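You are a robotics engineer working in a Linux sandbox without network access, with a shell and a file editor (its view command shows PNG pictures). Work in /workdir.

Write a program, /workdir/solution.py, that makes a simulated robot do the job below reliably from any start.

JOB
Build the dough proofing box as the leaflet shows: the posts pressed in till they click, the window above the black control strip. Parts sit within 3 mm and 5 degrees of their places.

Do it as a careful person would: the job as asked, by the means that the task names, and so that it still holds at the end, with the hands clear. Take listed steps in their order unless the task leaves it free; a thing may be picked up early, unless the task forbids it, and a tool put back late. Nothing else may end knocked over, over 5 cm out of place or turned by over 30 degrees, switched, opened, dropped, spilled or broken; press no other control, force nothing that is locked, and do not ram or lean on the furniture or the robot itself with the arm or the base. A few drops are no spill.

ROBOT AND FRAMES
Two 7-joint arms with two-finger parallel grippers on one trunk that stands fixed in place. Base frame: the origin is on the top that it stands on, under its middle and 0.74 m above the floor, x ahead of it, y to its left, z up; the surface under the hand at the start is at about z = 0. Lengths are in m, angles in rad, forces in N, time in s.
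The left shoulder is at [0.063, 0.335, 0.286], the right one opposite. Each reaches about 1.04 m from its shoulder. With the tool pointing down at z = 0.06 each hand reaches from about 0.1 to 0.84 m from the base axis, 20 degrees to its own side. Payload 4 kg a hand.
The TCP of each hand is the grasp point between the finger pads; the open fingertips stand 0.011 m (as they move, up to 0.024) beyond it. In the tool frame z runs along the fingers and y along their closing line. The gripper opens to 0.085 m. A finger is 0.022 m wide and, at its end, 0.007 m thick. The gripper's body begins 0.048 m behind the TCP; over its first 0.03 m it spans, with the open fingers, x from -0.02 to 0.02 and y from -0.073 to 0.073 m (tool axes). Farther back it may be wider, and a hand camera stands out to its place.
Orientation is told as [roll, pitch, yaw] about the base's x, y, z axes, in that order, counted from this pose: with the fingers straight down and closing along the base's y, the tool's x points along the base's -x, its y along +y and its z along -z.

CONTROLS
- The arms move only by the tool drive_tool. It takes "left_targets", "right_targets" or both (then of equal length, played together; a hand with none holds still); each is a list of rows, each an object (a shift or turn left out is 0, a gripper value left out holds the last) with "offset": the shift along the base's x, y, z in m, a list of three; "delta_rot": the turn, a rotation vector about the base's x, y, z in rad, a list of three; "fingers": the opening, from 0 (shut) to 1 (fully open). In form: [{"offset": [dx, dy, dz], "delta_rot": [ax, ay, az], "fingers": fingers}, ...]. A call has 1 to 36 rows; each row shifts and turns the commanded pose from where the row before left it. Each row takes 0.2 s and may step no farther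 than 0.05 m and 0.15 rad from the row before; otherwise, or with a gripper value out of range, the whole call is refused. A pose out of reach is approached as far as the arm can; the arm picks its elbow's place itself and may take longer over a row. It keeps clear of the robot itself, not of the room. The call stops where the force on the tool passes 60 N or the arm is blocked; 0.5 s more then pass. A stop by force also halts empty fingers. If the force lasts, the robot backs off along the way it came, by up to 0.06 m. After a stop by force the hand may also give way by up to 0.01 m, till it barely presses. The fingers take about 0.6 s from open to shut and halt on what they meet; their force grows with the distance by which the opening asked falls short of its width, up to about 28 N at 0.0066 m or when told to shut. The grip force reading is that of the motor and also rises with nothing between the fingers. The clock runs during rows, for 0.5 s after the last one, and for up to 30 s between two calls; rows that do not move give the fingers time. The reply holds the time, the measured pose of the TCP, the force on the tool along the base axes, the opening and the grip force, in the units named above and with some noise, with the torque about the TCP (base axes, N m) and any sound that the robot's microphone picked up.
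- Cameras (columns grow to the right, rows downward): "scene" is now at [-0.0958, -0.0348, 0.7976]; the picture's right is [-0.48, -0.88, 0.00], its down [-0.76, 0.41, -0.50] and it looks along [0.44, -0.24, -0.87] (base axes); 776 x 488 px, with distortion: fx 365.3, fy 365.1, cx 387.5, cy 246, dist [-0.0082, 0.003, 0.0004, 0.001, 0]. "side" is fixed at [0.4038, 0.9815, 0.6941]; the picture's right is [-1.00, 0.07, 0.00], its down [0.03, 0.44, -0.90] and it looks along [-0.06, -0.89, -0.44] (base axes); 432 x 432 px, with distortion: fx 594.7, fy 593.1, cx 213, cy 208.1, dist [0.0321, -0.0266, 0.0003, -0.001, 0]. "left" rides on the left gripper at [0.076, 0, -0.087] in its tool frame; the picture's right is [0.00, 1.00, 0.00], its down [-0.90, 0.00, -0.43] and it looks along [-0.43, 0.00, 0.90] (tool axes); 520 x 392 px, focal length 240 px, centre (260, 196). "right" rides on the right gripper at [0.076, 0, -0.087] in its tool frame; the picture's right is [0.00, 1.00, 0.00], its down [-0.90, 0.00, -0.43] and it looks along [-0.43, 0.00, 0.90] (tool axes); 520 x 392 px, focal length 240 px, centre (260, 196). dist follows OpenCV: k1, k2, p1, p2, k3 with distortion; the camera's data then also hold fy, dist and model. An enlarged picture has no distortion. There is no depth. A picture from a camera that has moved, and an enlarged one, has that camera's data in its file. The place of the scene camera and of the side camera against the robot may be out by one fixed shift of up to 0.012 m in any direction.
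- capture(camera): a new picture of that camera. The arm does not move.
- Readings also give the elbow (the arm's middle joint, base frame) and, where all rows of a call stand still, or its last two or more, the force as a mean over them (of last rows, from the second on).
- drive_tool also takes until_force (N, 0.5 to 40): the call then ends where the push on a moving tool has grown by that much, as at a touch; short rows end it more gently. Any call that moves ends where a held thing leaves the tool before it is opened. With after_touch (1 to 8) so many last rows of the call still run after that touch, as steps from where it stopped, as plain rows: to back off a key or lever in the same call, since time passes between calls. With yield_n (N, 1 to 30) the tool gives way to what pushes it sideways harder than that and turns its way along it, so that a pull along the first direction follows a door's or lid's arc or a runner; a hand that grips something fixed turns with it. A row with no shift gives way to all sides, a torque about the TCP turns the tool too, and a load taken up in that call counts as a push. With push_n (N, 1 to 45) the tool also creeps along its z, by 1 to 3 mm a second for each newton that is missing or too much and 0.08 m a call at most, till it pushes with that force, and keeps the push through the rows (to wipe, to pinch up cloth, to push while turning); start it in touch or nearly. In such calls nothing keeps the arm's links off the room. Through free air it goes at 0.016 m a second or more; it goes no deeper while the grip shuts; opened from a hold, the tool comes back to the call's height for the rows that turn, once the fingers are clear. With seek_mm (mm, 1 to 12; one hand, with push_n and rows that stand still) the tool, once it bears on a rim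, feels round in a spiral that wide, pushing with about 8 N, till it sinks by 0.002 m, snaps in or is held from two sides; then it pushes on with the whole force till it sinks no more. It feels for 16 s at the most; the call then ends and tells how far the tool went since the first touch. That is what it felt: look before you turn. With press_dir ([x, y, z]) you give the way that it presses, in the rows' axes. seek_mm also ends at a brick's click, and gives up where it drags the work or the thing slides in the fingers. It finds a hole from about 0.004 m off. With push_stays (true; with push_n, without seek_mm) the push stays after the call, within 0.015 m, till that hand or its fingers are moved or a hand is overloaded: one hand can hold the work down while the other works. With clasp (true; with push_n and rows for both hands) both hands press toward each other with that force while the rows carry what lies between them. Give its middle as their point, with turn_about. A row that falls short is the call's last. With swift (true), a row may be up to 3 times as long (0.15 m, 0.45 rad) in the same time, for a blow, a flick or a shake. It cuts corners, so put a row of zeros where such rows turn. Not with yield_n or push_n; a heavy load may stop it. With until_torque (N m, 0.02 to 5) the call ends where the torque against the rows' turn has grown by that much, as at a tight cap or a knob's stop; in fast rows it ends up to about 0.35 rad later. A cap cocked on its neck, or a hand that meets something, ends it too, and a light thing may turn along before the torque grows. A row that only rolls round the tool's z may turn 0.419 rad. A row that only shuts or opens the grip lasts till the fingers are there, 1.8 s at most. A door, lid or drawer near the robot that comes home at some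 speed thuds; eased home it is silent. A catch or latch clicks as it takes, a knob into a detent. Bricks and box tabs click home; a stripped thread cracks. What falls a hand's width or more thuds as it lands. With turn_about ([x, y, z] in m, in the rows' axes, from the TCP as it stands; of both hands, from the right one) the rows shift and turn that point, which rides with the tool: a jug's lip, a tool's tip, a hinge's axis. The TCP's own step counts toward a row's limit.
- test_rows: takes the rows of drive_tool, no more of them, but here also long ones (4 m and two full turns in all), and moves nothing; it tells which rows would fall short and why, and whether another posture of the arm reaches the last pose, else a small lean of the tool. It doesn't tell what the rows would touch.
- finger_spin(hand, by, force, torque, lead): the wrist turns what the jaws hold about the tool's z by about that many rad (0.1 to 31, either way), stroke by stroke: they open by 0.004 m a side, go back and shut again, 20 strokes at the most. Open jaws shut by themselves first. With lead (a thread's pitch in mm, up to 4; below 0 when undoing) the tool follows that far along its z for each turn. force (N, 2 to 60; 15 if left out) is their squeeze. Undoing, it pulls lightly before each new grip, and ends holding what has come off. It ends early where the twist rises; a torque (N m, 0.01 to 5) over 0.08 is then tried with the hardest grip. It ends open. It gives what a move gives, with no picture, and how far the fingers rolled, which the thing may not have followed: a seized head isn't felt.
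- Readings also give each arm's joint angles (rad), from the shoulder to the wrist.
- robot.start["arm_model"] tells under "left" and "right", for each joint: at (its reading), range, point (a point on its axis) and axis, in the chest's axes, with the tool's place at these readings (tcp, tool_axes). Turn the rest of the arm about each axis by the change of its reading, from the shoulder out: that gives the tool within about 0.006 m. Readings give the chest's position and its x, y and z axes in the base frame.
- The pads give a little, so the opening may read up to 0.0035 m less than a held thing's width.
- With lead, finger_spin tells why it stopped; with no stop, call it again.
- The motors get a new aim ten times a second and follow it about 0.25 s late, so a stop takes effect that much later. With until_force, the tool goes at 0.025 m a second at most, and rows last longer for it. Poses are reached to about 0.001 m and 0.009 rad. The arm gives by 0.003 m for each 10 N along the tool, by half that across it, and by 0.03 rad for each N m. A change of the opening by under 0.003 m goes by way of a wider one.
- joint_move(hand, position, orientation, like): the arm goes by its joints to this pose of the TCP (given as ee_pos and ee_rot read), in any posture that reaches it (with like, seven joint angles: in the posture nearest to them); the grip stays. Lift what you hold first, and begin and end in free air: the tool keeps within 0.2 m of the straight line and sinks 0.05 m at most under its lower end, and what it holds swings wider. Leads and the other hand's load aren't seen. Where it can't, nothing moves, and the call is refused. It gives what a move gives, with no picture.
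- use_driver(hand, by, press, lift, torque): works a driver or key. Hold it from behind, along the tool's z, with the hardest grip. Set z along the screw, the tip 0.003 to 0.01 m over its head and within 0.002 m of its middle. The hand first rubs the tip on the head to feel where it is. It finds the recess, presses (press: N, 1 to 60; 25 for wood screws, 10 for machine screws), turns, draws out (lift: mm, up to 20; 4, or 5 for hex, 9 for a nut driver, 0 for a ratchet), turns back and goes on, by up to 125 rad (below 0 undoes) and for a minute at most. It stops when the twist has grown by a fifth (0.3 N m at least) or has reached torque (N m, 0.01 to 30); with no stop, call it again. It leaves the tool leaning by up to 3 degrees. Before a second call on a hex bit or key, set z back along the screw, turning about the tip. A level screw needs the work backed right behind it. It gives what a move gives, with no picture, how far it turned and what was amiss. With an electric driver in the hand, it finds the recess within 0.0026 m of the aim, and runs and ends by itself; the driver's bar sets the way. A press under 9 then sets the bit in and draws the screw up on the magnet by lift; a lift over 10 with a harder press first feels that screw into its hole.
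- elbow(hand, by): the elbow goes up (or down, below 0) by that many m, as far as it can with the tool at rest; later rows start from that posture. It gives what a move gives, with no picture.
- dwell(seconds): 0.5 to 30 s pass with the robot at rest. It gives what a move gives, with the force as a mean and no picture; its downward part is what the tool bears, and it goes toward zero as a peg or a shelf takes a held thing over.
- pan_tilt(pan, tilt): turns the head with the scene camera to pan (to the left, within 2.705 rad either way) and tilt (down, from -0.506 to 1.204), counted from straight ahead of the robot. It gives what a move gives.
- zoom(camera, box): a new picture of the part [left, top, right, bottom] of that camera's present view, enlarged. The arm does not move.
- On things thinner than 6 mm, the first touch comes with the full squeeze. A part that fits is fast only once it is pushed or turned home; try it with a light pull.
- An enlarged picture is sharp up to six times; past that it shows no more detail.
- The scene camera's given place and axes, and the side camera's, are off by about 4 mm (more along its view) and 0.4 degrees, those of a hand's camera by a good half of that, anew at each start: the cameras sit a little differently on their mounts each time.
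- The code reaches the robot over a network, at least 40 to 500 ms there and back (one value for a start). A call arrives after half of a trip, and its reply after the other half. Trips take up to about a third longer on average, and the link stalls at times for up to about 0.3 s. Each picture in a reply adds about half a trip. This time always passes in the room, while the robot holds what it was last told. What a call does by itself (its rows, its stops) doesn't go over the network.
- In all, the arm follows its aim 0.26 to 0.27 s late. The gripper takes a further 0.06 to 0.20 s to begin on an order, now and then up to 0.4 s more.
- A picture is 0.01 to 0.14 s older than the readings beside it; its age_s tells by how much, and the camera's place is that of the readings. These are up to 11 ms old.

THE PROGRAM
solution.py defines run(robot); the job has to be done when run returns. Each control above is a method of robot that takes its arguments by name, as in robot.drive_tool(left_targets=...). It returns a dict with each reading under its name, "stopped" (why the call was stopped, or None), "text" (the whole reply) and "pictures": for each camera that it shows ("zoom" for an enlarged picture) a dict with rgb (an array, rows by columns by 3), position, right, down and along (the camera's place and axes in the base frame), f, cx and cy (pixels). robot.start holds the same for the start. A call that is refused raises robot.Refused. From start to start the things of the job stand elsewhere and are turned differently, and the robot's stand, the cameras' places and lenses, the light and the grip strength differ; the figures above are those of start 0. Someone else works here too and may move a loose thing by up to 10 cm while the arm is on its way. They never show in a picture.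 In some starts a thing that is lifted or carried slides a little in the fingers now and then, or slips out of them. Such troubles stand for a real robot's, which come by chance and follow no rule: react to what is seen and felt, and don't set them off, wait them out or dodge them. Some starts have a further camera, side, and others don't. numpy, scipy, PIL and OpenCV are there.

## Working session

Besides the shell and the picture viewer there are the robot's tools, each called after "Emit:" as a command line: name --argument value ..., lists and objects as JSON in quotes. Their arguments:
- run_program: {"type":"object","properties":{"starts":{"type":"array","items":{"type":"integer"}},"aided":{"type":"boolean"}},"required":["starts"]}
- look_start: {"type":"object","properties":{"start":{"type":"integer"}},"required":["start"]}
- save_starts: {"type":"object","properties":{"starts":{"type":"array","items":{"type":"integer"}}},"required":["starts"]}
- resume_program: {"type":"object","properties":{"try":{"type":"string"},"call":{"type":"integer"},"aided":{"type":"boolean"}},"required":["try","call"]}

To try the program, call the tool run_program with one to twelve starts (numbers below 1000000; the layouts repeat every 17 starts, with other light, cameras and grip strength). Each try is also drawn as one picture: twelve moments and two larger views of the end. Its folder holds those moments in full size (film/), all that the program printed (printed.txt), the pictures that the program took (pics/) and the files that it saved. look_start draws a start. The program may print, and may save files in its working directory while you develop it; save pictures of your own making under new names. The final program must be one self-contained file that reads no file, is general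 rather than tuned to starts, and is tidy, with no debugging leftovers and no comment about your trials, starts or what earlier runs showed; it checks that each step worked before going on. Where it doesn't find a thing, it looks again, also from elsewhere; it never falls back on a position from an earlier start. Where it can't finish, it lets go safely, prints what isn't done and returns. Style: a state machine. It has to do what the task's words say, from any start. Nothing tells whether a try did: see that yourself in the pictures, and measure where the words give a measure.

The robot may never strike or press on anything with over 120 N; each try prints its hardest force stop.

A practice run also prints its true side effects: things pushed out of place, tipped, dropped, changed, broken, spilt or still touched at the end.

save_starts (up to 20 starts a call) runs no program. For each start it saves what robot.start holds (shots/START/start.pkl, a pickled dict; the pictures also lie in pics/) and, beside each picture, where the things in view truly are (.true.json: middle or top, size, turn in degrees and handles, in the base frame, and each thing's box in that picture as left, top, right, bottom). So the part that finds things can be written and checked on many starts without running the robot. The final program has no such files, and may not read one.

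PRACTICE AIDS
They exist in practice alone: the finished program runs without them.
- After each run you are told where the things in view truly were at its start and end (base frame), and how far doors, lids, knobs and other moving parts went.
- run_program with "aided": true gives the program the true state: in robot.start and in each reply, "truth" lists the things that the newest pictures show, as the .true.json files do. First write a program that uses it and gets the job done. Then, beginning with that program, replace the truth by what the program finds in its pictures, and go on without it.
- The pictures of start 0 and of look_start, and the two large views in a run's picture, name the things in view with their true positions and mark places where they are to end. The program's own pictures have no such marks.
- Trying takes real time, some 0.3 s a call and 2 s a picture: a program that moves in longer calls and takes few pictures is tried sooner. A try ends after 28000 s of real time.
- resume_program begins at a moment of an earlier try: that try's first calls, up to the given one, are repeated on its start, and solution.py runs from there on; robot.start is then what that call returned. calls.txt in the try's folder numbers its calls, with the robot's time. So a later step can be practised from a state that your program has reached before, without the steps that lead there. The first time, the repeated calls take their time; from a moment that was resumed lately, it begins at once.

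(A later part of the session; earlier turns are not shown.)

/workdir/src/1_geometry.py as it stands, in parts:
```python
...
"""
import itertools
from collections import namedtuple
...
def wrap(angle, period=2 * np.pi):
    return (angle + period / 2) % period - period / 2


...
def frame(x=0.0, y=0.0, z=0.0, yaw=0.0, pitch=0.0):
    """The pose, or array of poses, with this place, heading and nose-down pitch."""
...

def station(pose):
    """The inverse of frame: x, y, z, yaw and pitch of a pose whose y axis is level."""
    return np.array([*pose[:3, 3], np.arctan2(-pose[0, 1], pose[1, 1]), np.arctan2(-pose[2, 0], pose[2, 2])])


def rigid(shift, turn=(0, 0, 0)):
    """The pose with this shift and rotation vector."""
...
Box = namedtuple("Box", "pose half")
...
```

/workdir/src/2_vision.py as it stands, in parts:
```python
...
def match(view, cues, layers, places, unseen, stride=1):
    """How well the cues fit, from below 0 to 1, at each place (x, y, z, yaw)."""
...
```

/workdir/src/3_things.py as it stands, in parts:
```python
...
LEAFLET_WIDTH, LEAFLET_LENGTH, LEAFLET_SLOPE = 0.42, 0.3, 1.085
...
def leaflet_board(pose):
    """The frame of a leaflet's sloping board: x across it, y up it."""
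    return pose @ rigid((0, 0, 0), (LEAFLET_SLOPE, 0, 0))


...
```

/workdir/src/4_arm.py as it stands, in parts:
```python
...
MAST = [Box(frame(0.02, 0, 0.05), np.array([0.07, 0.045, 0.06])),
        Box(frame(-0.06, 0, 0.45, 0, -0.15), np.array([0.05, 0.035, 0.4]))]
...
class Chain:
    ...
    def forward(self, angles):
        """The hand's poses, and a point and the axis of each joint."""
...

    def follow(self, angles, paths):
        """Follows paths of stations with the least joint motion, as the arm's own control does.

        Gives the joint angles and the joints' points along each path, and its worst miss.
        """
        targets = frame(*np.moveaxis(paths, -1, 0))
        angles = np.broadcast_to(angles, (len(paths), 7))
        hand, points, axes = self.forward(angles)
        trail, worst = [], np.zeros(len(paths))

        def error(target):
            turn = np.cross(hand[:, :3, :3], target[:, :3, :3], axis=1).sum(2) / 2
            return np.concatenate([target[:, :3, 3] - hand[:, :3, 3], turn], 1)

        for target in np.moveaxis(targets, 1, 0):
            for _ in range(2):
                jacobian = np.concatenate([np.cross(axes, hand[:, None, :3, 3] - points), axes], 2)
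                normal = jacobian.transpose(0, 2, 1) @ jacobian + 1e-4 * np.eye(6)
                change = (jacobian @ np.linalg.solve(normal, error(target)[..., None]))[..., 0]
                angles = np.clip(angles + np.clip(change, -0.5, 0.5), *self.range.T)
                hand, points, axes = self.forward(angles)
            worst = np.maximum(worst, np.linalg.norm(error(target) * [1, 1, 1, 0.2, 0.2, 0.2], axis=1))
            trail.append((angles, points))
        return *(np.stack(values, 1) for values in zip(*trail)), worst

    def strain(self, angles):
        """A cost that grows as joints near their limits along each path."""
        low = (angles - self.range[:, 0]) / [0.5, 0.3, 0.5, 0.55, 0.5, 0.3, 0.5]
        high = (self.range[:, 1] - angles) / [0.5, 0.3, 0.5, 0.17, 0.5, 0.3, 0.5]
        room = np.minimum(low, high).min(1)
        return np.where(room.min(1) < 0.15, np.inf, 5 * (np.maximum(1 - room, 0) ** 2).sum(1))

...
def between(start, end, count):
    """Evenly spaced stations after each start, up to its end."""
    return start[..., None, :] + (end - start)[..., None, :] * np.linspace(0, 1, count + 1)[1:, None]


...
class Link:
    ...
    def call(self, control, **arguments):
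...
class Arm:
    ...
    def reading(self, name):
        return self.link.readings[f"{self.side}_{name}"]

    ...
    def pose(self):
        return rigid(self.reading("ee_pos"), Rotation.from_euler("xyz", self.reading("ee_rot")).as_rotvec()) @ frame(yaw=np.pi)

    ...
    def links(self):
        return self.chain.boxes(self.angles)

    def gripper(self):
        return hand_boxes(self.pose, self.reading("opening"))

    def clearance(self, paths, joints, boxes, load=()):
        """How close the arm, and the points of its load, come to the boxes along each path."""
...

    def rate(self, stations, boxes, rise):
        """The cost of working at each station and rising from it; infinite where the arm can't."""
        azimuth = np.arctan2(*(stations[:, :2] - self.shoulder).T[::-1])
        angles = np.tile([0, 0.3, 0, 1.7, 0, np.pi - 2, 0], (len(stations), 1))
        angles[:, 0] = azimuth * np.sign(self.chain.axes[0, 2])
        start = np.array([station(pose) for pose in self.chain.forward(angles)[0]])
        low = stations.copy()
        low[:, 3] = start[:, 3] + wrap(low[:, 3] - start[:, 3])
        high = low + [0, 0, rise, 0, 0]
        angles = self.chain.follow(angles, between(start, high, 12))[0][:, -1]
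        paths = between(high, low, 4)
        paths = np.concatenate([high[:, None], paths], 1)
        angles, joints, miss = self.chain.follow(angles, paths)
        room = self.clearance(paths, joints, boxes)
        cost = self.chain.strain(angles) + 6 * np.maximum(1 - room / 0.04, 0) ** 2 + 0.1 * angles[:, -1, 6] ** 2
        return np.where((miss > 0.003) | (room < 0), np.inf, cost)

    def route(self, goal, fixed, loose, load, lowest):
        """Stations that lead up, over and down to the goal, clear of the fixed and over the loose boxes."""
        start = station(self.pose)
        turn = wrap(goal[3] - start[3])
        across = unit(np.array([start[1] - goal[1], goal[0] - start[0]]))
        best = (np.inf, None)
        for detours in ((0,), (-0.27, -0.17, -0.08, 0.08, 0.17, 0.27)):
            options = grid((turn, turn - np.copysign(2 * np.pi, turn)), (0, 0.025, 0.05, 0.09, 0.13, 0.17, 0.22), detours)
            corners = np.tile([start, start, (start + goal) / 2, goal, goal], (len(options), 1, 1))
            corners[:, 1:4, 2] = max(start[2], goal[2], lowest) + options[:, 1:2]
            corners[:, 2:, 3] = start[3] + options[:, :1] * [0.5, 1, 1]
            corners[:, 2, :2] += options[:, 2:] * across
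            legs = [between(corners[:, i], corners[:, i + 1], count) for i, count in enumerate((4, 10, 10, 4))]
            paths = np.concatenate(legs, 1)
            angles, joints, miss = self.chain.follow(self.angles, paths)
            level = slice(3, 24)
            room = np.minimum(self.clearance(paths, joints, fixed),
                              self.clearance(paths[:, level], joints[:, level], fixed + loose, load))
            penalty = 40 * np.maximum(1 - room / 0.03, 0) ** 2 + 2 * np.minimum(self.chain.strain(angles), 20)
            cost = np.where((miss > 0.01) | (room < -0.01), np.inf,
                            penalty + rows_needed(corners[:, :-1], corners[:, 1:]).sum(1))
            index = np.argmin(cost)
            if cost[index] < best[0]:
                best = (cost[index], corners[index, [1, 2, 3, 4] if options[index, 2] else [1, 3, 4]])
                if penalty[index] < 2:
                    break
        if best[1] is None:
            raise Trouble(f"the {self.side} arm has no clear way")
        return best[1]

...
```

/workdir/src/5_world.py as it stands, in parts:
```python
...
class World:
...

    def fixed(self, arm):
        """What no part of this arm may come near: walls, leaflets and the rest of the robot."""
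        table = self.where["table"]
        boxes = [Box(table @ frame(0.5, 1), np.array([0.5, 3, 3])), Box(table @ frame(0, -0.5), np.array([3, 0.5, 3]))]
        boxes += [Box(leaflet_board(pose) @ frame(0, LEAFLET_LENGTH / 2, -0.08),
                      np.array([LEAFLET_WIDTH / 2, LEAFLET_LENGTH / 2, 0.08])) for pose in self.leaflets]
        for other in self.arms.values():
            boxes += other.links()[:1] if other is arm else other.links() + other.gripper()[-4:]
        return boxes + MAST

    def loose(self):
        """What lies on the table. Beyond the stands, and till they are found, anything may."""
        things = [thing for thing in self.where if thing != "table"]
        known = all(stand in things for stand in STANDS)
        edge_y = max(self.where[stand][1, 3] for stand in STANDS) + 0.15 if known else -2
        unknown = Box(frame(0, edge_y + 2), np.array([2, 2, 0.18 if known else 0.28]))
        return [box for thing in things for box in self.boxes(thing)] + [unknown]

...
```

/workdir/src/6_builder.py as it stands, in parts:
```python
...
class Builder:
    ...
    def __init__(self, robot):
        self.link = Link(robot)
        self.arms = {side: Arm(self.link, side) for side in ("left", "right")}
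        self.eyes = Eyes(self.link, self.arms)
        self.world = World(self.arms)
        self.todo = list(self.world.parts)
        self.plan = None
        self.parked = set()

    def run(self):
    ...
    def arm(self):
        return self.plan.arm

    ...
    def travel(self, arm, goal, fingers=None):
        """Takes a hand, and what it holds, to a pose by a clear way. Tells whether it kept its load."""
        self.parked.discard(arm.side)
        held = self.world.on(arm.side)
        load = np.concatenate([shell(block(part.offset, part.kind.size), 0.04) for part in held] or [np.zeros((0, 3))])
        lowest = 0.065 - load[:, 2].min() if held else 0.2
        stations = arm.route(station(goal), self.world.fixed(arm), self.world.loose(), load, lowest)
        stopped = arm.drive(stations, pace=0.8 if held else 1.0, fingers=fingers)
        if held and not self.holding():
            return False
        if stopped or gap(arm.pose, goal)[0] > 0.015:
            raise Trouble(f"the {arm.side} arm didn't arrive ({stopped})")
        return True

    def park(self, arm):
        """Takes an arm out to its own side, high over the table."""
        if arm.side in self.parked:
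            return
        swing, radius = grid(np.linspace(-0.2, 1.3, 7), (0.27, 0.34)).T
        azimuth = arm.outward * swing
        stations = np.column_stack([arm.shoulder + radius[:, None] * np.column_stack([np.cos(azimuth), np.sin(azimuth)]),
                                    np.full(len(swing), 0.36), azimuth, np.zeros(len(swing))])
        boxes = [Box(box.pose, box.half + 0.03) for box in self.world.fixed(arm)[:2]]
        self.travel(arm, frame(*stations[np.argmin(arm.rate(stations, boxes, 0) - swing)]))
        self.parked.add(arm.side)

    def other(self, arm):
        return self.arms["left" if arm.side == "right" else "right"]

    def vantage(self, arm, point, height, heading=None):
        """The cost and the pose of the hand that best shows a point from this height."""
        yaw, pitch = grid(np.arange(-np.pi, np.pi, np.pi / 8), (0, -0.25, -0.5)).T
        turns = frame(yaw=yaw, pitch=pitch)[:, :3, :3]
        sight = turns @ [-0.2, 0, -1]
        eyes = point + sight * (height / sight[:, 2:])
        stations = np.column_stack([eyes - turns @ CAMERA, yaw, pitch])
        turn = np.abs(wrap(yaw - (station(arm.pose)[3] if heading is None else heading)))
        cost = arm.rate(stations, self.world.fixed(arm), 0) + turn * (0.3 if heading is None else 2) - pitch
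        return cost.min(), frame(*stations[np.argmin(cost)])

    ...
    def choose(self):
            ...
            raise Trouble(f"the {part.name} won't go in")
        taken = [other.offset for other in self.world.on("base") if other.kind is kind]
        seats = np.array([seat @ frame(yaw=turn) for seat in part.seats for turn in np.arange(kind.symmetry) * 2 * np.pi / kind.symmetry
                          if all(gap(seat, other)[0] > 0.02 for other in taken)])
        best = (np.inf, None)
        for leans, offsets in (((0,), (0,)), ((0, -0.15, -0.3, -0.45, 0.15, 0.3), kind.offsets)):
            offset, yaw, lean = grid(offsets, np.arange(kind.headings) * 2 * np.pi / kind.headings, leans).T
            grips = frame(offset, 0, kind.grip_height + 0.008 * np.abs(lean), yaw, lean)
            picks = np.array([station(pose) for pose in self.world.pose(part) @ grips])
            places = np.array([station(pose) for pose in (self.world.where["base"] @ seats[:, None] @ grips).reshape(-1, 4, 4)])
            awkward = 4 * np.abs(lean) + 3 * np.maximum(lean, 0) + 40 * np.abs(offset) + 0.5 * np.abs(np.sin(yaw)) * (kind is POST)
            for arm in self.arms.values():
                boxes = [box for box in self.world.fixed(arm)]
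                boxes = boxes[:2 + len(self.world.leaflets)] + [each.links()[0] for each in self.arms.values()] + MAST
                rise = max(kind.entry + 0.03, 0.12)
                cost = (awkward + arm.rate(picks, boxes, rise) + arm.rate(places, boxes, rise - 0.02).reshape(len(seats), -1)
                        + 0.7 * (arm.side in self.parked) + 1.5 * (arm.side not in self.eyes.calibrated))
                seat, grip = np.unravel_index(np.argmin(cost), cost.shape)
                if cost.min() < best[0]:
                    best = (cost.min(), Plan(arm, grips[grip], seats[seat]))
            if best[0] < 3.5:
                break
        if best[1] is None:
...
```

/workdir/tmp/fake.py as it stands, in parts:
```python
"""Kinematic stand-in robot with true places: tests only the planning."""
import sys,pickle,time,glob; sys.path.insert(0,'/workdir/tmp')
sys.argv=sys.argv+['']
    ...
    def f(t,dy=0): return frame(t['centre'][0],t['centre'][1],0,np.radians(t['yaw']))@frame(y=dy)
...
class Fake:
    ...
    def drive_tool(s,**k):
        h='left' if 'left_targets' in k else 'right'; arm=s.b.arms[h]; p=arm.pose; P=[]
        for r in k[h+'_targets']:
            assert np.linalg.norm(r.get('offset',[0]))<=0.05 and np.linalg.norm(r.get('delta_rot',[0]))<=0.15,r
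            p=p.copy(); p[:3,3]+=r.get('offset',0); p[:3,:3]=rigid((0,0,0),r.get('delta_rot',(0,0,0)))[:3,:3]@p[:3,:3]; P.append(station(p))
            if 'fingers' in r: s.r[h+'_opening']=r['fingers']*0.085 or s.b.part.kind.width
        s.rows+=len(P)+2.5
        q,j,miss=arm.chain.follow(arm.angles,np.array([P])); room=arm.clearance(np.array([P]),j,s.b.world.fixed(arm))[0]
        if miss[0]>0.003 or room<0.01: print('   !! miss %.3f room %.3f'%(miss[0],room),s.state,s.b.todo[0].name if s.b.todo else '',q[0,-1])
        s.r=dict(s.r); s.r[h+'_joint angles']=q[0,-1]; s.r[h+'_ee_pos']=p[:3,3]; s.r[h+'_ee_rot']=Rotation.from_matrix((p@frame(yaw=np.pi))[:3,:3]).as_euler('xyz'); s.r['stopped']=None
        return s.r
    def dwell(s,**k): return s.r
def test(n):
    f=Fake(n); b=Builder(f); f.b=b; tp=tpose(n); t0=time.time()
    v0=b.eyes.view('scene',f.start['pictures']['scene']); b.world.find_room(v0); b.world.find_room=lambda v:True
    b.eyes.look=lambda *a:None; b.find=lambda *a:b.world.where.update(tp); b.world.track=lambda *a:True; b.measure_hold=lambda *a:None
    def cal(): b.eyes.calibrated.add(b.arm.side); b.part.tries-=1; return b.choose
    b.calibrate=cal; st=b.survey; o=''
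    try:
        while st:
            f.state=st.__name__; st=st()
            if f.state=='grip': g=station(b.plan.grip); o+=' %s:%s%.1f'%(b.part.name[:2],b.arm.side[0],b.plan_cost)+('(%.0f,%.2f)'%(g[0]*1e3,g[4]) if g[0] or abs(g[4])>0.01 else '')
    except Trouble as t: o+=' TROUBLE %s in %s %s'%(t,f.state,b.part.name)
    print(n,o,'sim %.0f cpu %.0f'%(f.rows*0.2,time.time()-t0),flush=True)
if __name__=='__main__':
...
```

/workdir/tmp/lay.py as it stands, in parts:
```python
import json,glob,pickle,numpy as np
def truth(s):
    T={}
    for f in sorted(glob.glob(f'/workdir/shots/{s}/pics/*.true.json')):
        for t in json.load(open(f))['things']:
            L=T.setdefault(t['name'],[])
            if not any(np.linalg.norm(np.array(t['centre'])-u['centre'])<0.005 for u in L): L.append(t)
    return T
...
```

```bash
cd /workdir; cat > tmp/ed.py <<'E'
def ed(f,*pairs):
    p='/workdir/src/'+f; s=open(p).read()
    for a,b in zip(pairs[::2],pairs[1::2]):
        assert s.count(a)==1,(f,s.count(a),a)
        s=s.replace(a,b)
    open(p,'w').write(s)
def fn(f,name,new,cls=None):
    """replace a whole def (or add after, if new starts with +)"""
    import re
    p='/workdir/src/'+f; L=open(p).read().split('\n'); k=0
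    if cls: k=[i for i,l in enumerate(L) if l.startswith('class '+cls)][0]
    i=[i for i,l in enumerate(L) if i>=k and re.match(r'\s*def '+name+r'\(',l)][0]
    ind=len(L[i])-len(L[i].lstrip()); j=i+1
    while j<len(L) and (not L[j].strip() or len(L[j])-len(L[j].lstrip())>ind): j+=1
    while not L[j-1].strip(): j-=1
    if new.startswith('+'): L[j:j]=['']*(1 if ind else 2)+new[1:].strip('\n').split('\n')
    elif not new: del L[i:j+(1 if ind else 2)]
    else: L[i:j]=new.strip('\n').split('\n')
    open(p,'w').write('\n'.join(L))
E
python3 - <<'E'
import sys; sys.path.insert(0,'/workdir/tmp')
from ed import *
ed('4_arm.py','''    def follow(self, angles, paths):
        """Follows paths of stations with the least joint motion, as the arm's own control does.
''','''    def follow(self, angles, paths, swivel=True):
        """Follows paths of stations with the least joint motion, as the arm's own control does.
''','''axes], 2)
                normal''','''axes], 2)
                jacobian[:, 2] *= swivel
                normal''')
fn('4_arm.py','follow','''+
    def upright(self, stations):
        """The joint angles that reach each station with the elbow straight up and the wrist least twisted."""
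        azimuth = np.arctan2(*(stations[:, :2] - self.points[0, :2]).T[::-1])
        angles = np.tile([0, 0.3, 0, 1.7, 0, np.pi - 2, 0], (len(stations), 1))
        angles[:, 0] = azimuth * np.sign(self.axes[0, 2])
        start, end = station(self.forward(angles)[0]), stations.copy()
        end[:, 3] = start[:, 3] + wrap(end[:, 3] - start[:, 3])
        return self.follow(angles, between(start, end, 12), swivel=False)[0][:, -1]
''')
fn('1_geometry.py','station','''
def station(pose):
    """The inverse of frame: x, y, z, yaw and pitch of a pose, or of poses, whose y axis is level."""
    return np.stack([pose[..., 0, 3], pose[..., 1, 3], pose[..., 2, 3], np.arctan2(-pose[..., 0, 1], pose[..., 1, 1]),
                     np.arctan2(-pose[..., 2, 0], pose[..., 2, 2])], -1)
''')
fn('4_arm.py','rate','''
    def rate(self, stations, boxes, rise):
        """The cost of coming down on each station from that far above; infinite where the arm can't."""
        high = stations + [0, 0, rise, 0, 0]
        paths = np.concatenate([high[:, None], between(high, stations, 4)], 1)
        angles, joints, miss = self.chain.follow(self.chain.upright(high), paths)
        room = self.clearance(paths, joints, boxes)
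        cost = self.chain.strain(angles) + 6 * np.maximum(1 - room / 0.04, 0) ** 2 + 0.1 * angles[:, -1, 6] ** 2
        return np.where((miss > 0.003) | (room < 0), np.inf, cost)

    def relax(self, boxes):
        """Brings an elbow that has drifted to the side back up, if the joints' way there is clear."""
        goal = self.chain.upright(station(self.pose)[None])
        hands, joints, _ = self.chain.forward(between(self.angles, goal[0], 8))
        drifted = abs(self.angles[2]) > 0.45 and np.isfinite(self.chain.strain(goal[None])[0])
        if drifted and self.clearance(station(hands)[None], joints[None], boxes)[0] > 0.02:
            with contextlib.suppress(Trouble):
                self.link.call("joint_move", hand=self.side, position=self.reading("ee_pos"),
                               orientation=self.reading("ee_rot"), like=goal[0].tolist())
''')
ed('1_geometry.py','import itertools','import contextlib\nimport itertools')
ed('4_arm.py','''            cost = np.where((miss > 0.01) | (room < -0.01), np.inf,
                            penalty + rows''','''            penalty += 8 * np.maximum(np.abs(angles[:, -1, 2]) - 0.8, 0)
            cost = np.where((miss > 0.01) | (room < -0.01), np.inf,
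                            penalty + 2 * angles[:, -1, 6] ** 2 + rows''')
fn('5_world.py','fixed','''
    def room(self):
        """The walls, the leaflets and the robot's mast."""
        table = self.where["table"]
        walls = [Box(table @ frame(0.5, 1), np.array([0.5, 3, 3])), Box(table @ frame(0, -0.5), np.array([3, 0.5, 3]))]
        return walls + MAST + [Box(leaflet_board(pose) @ frame(0, LEAFLET_LENGTH / 2, -0.08),
                                   np.array([LEAFLET_WIDTH / 2, LEAFLET_LENGTH / 2, 0.08])) for pose in self.leaflets]
''')
ed('6_builder.py','''        stations = arm.route(station(goal), self.world.fixed(arm), self.world.loose(), load, lowest)
''','''        fixed, loose = self.fixed(arm), self.world.loose()
        if not held:
            arm.relax(fixed + loose)
        stations = arm.route(station(goal), fixed, loose, load, lowest)
''','''({stopped})")
''','''({stopped})")
        if not held:
            arm.relax(fixed + loose)
''','''self.world.fixed(arm)[:2]]''','''self.world.room()[:2]]''','''        self.parked.add(arm.side)
''','''        self.parked.add(arm.side)
        self.at_rest[arm.side] = arm.body()
''','''        self.parked = set()
''','''        self.parked, self.at_rest = set(), {}
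''','arm.rate(stations, self.world.fixed(arm), 0)','arm.rate(stations, self.fixed(arm), 0)',
'''                boxes = [box for box in self.world.fixed(arm)]
                boxes = boxes[:2 + len(self.world.leaflets)] + [each.links()[0] for each in self.arms.values()] + MAST
''','''                boxes = self.world.room() + arm.links()[:1] + self.at_rest[self.other(arm).side]
''','np.array([station(pose) for pose in self.world.pose(part) @ grips])','station(self.world.pose(part) @ grips)',
'np.array([station(pose) for pose in (self.world.where["base"] @ seats[:, None] @ grips).reshape(-1, 4, 4)])','station(self.world.where["base"] @ seats[:, None] @ grips).reshape(-1, 5)')
fn('6_builder.py','other','''+
    def fixed(self, arm):
        """What no part of this arm may come near."""
        return self.world.room() + arm.links()[:1] + self.other(arm).body()
''')
fn('4_arm.py','gripper','''+
    def body(self):
        return self.links() + self.gripper()[-4:]
''')
s=open('/workdir/tmp/fake.py').read()
s=s.replace("s.b.world.fixed(arm)","s.b.fixed(arm)").replace("    def dwell(","""    def joint_move(s,hand,like,**k): s.r=dict(s.r); s.r[hand+'_joint angles']=np.array(like); s.rows+=12; s.q+=1; return s.r
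    def dwell(""").replace("'sim %.0f cpu %.0f'%(f.rows*0.2,time.time()-t0)","'sim %.0f cpu %.0f jm %d'%(f.rows*0.2,time.time()-t0,f.q)")
s=s.replace("if miss[0]>0.003 or room<0.01: print(","if (miss[0]>0.003 or room<0.01) and s.state not in('align','seat','release'): print(")
open('/workdir/tmp/fake.py','w').write(s)
E
cat > tmp/pl.sh <<'E'
cd /workdir; export OMP_NUM_THREADS=1 OPENBLAS_NUM_THREADS=1; (python3 tmp/fake.py "range(9)" > tmp/o1.txt 2>&1 &  python3 tmp/fake.py "range(9,17)" > tmp/o2.txt 2>&1; wait); cat tmp/o1.txt tmp/o2.txt | grep -v "is built" | cut -c1-260
E
bash tmp/pl.sh
```

```text
   !! miss 0.000 room 0.006 carry post 4 [ 1.414  0.891  0.16   0.739 -0.244  1.609 -0.921]
0  pa:r2.9(0,0.30) ra:r2.0(-20,0.15) po:r0.0 po:r0.1 po:r0.5 po:l6.8(0,0.15) ba:l1.6(0,-0.15) si:l0.7 si:r0.8 wi:r0.1 li:r1.9 sim 379 cpu 5 jm 14
1  pa:r1.5 ra:r0.3 po:r0.1 po:r1.7 po:l0.8 po:l0.2 ba:l0.2 si:r0.7 si:r0.0 wi:r0.3 TROUBLE the left arm has no clear way in approach lid sim 331 cpu 3 jm 9
2  pa:r1.9(0,0.15) ra:r0.1 po:l0.9 po:l0.2 po:l1.3 po:l4.2(0,0.30) ba:l0.3 si:l0.3 si:l2.6(0,0.30) wi:l2.5 li:l0.1 sim 373 cpu 3 jm 11
3  pa:r0.9 ra:r0.4 po:l0.9 po:l0.2 po:l0.3 po:l0.2 ba:l0.2 si:l0.1 si:l0.2 TROUBLE the right arm has no clear way in approach window sim 300 cpu 3 jm 7
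   !! miss 0.004 room 0.063 approach window [ 0.687  0.538 -1.169  1.717  0.609  1.115 -0.585]
4  pa:r4.4(-20,0.30) ra:r3.0(0,0.30) po:r0.1 po:r0.1 po:r1.7 po:r2.7(0,0.30) ba:r0.2 si:r0.1 si:r2.1 wi:l1.5(0,-0.15) TROUBLE the left arm has no clear way in choose lid sim 337 cpu 4 jm 13
5  pa:r1.2 ra:r1.2 po:l0.9 po:l0.2 po:l0.2 po:l0.2 ba:l0.4 si:l0.2 si:l0.2 wi:l1.6 li:r1.1 sim 372 cpu 4 jm 12
   !! miss 0.015 room 0.047 approach side panel 2 [ 1.033  0.939 -0.708  0.73   0.448  1.495  0.772]
6  pa:r3.3(20,0.00) ra:r0.3 po:r0.1 po:l0.9 po:l0.5 po:l0.4 ba:l1.0 si:l2.1(15,0.15) si:r4.1(0,-0.15) wi:r0.7 TROUBLE the left arm has no clear way in approach lid sim 361 cpu 4 jm 16
7  pa:r2.9(0,0.30) ra:r0.2 po:l1.7 po:l0.3 po:l1.2 po:l2.8 ba:l0.2 si:l0.4 si:l3.4 TROUBLE the right arm has no clear way in approach window sim 331 cpu 4 jm 12
8  pa:r4.2 ra:r0.2 po:r0.1 po:r0.1 po:l1.3 po:l1.0 ba:l0.3 si:r0.7 si:r3.6 wi:r0.2 li:r2.2(0,0.30) sim 368 cpu 5 jm 13
9  pa:r0.9 ra:r0.2 po:r0.1 po:r0.1 po:r0.1 po:r0.4 ba:r0.2 si:r0.0 si:r0.1 wi:r0.2 li:r1.1 sim 339 cpu 3 jm 8
10  pa:r0.8 ra:r0.1 po:r0.2 po:r0.2 po:r0.3 po:l0.8 TROUBLE the left arm has no clear way in choose back panel sim 183 cpu 2 jm 5
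11  pa:r1.9(0,0.15) ra:r1.2(0,0.15) po:r0.1 po:r0.1 po:l1.7 po:l0.8(0,-0.15) TROUBLE the left arm has no clear way in choose back panel sim 191 cpu 3 jm 6
12  TROUBLE the right arm has no clear way in approach pan sim 18 cpu 1 jm 2
   !! miss 0.000 room 0.006 approach pan [-0.987  0.177  0.094  2.297 -0.034  0.818 -0.029]
   !! miss 0.000 room 0.006 approach pan [-1.017  0.447  0.067  2.414 -0.09   0.433  0.029]
   !! miss 0.000 room 0.006 approach pan [-1.017  0.447  0.067  2.414 -0.09   0.433  0.029]
   !! miss 0.000 room 0.006 grip pan [-1.035  0.553  0.045  2.435 -0.109  0.306  0.046]
   !! miss 0.000 room 0.006 grip pan [-1.035  0.553  0.045  2.435 -0.109  0.306  0.046]
   !! miss 0.000 room 0.006 grip pan [-1.012  0.43   0.072  2.409 -0.088  0.455  0.027]
   !! miss 0.000 room 0.006 carry pan [ 0.365  0.615 -0.4    1.703  0.146  0.976 -0.869]
13  pa:r7.7(20,0.15) ra:r0.3 po:r0.1 po:r0.2 po:l1.0 po:l0.3 ba:l0.2 si:l0.6 si:r0.8 wi:r0.1 TROUBLE the left arm has no clear way in approach lid sim 339 cpu 4 jm 8
14  pa:r0.8 ra:r0.1 po:l0.9 po:l0.1 po:l1.4 po:l2.5 ba:l0.2 si:l0.7 si:r3.0(0,-0.45) wi:r2.4(0,-0.45) li:l0.8 sim 421 cpu 4 jm 24
15  pa:r1.1 ra:r0.2 po:r0.0 po:r0.0 po:l0.9 po:l0.3 ba:l0.1 si:l0.2 si:l0.2 wi:l0.0 li:l1.5(0,-0.30) sim 340 cpu 4 jm 5
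16  pa:r1.6 ra:r0.8 po:r0.1 po:r0.1 po:r0.1 po:l1.3 ba:l0.0 si:l0.2 si:r0.7 wi:r0.7 li:r2.4 sim 380 cpu 4 jm 15
```

```bash
cd /workdir && ls -la . src tmp runs 2>/dev/null | head -120 && wc -l src/* && cat build.sh
```

```text
.:
total 100
drwxr-xr-x  8 agent agent  4096 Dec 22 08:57 .
drwxr-xr-x 22 root  root   4096 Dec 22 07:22 ..
-rwxr-xr-x  1 agent agent   162 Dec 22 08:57 build.sh
drwxr-xr-x  2 agent agent  4096 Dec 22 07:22 pics
drwxr-xr-x 10 agent agent  4096 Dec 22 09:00 runs
drwxr-xr-x 36 agent agent  4096 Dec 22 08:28 shots
-rw-r--r--  1 agent agent 64126 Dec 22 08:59 solution.py
drwxr-xr-x  2 agent agent  4096 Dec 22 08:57 src
drwxr-xr-x  3 agent agent  4096 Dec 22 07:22 start0
drwxr-xr-x  2 agent agent  4096 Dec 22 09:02 tmp

runs:
total 40
drwxr-xr-x 10 agent agent 4096 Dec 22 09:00 .
drwxr-xr-x  8 agent agent 4096 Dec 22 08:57 ..
drwxr-xr-x  4 agent agent 4096 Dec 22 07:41 002_start0
drwxr-xr-x  3 agent agent 4096 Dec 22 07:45 003_start1
drwxr-xr-x  4 agent agent 4096 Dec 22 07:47 004_start1
drwxr-xr-x  4 agent agent 4096 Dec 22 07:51 005_start5
drwxr-xr-x  4 agent agent 4096 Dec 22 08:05 006_start5
drwxr-xr-x  4 agent agent 4096 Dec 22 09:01 008_start3
drwxr-xr-x  4 agent agent 4096 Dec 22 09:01 008_start5
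drwxr-xr-x  4 agent agent 4096 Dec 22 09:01 008_start8

src:
total 92
drwxr-xr-x 2 agent agent  4096 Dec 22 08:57 .
drwxr-xr-x 8 agent agent  4096 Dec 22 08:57 ..
-rw-r--r-- 1 agent agent  3384 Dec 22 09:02 1_geometry.py
-rw-r--r-- 1 agent agent 12343 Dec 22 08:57 2_vision.py
-rw-r--r-- 1 agent agent  9738 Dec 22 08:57 3_things.py
-rw-r--r-- 1 agent agent 14225 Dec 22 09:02 4_arm.py
-rw-r--r-- 1 agent agent  8622 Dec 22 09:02 5_world.py
-rw-r--r-- 1 agent agent 15702 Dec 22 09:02 6_builder.py
-rw-r--r-- 1 agent agent  5399 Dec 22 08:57 debug.py

tmp:
total 26408
drwxr-xr-x 2 agent agent    4096 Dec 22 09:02 .
drwxr-xr-x 8 agent agent    4096 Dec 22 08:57 ..
-rw-r--r-- 1 agent agent 1547648 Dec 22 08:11 a.png
-rw-r--r-- 1 agent agent  857493 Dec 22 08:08 b.png
-rw-r--r-- 1 agent agent    2630 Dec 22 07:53 ba.py
-rw-r--r-- 1 agent agent    4894 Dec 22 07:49 common.py
-rw-r--r-- 1 agent agent    1870 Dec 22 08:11 dim.py
-rw-r--r-- 1 agent agent    1621 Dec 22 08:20 dls.py
-rw-r--r-- 1 agent agent     908 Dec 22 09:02 ed.py
-rw-r--r-- 1 agent agent    3158 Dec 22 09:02 fake.py
-rw-r--r-- 1 agent agent     659 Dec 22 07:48 kin.py
-rw-r--r-- 1 agent agent     811 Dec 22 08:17 lay.py
-rw-r--r-- 1 agent agent 2340749 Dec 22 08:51 m0.png
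-rw-r--r-- 1 agent agent 4215287 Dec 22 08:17 m1.png
-rw-r--r-- 1 agent agent 2654796 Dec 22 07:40 m2.png
-rw-r--r-- 1 agent agent     479 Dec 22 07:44 mm.py
-rw-r--r-- 1 agent agent    1051 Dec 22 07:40 mont.py
-rw-r--r-- 1 agent agent    1750 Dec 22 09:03 o1.txt
-rw-r--r-- 1 agent agent    1737 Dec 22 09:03 o2.txt
-rw-r--r-- 1 agent agent     493 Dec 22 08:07 pk.py
-rw-r--r-- 1 agent agent     236 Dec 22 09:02 pl.sh
-rw-r--r-- 1 agent agent    1534 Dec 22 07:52 rect.py
-rw-r--r-- 1 agent agent  470371 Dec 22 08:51 s0.png
-rw-r--r-- 1 agent agent  449903 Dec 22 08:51 s1.png
-rw-r--r-- 1 agent agent  463579 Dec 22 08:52 s10.png
-rw-r--r-- 1 agent agent  443211 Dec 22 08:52 s11.png
-rw-r--r-- 1 agent agent  496894 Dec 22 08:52 s12.png
-rw-r--r-- 1 agent agent  429814 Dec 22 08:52 s13.png
-rw-r--r-- 1 agent agent  448996 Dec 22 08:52 s14.png
-rw-r--r-- 1 agent agent  475757 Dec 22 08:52 s15.png
-rw-r--r-- 1 agent agent  446339 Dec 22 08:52 s16.png
-rw-r--r-- 1 agent agent  453364 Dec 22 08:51 s17.png
-rw-r--r-- 1 agent agent  447194 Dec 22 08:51 s18.png
-rw-r--r-- 1 agent agent  417431 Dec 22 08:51 s19.png
-rw-r--r-- 1 agent agent  409184 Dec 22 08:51 s2.png
-rw-r--r-- 1 agent agent  419974 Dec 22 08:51 s20.png
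-rw-r--r-- 1 agent agent  472561 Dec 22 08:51 s21.png
-rw-r--r-- 1 agent agent  445117 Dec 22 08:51 s22.png
-rw-r--r-- 1 agent agent  427238 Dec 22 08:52 s23.png
-rw-r--r-- 1 agent agent  419240 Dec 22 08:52 s24.png
-rw-r--r-- 1 agent agent  461804 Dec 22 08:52 s25.png
-rw-r--r-- 1 agent agent  470486 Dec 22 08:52 s26.png
-rw-r--r-- 1 agent agent  458106 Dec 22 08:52 s27.png
-rw-r--r-- 1 agent agent  458958 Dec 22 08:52 s28.png
-rw-r--r-- 1 agent agent  493093 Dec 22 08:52 s29.png
-rw-r--r-- 1 agent agent  418770 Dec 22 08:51 s3.png
-rw-r--r-- 1 agent agent  450515 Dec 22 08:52 s30.png
-rw-r--r-- 1 agent agent  425136 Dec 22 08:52 s31.png
-rw-r--r-- 1 agent agent  451102 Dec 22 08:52 s32.png
-rw-r--r-- 1 agent agent  450343 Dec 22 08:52 s33.png
-rw-r--r-- 1 agent agent  482428 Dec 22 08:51 s4.png
-rw-r--r-- 1 agent agent  426619 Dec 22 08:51 s5.png
-rw-r--r-- 1 agent agent  424828 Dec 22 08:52 s6.png
-rw-r--r-- 1 agent agent  453911 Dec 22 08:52 s7.png
-rw-r--r-- 1 agent agent  446123 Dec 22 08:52 s8.png
-rw-r--r-- 1 agent agent  459123 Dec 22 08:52 s9.png
-rw-r--r-- 1 agent agent    1096 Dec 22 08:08 top.py
-rw-r--r-- 1 agent agent    2964 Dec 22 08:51 tsurvey.py
-rw-r--r-- 1 agent agent    1987 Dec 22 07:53 vis.py
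  102 src/1_geometry.py
  251 src/2_vision.py
  217 src/3_things.py
  280 src/4_arm.py
  166 src/5_world.py
  331 src/6_builder.py
   79 src/debug.py
 1426 total
#!/bin/bash
cd /workdir; cat src/[1-9]_*.py > solution.py; [ "$1" = clean ] || cat src/debug.py >> solution.py; python3 -c "import solution" && wc -l solution.py
```

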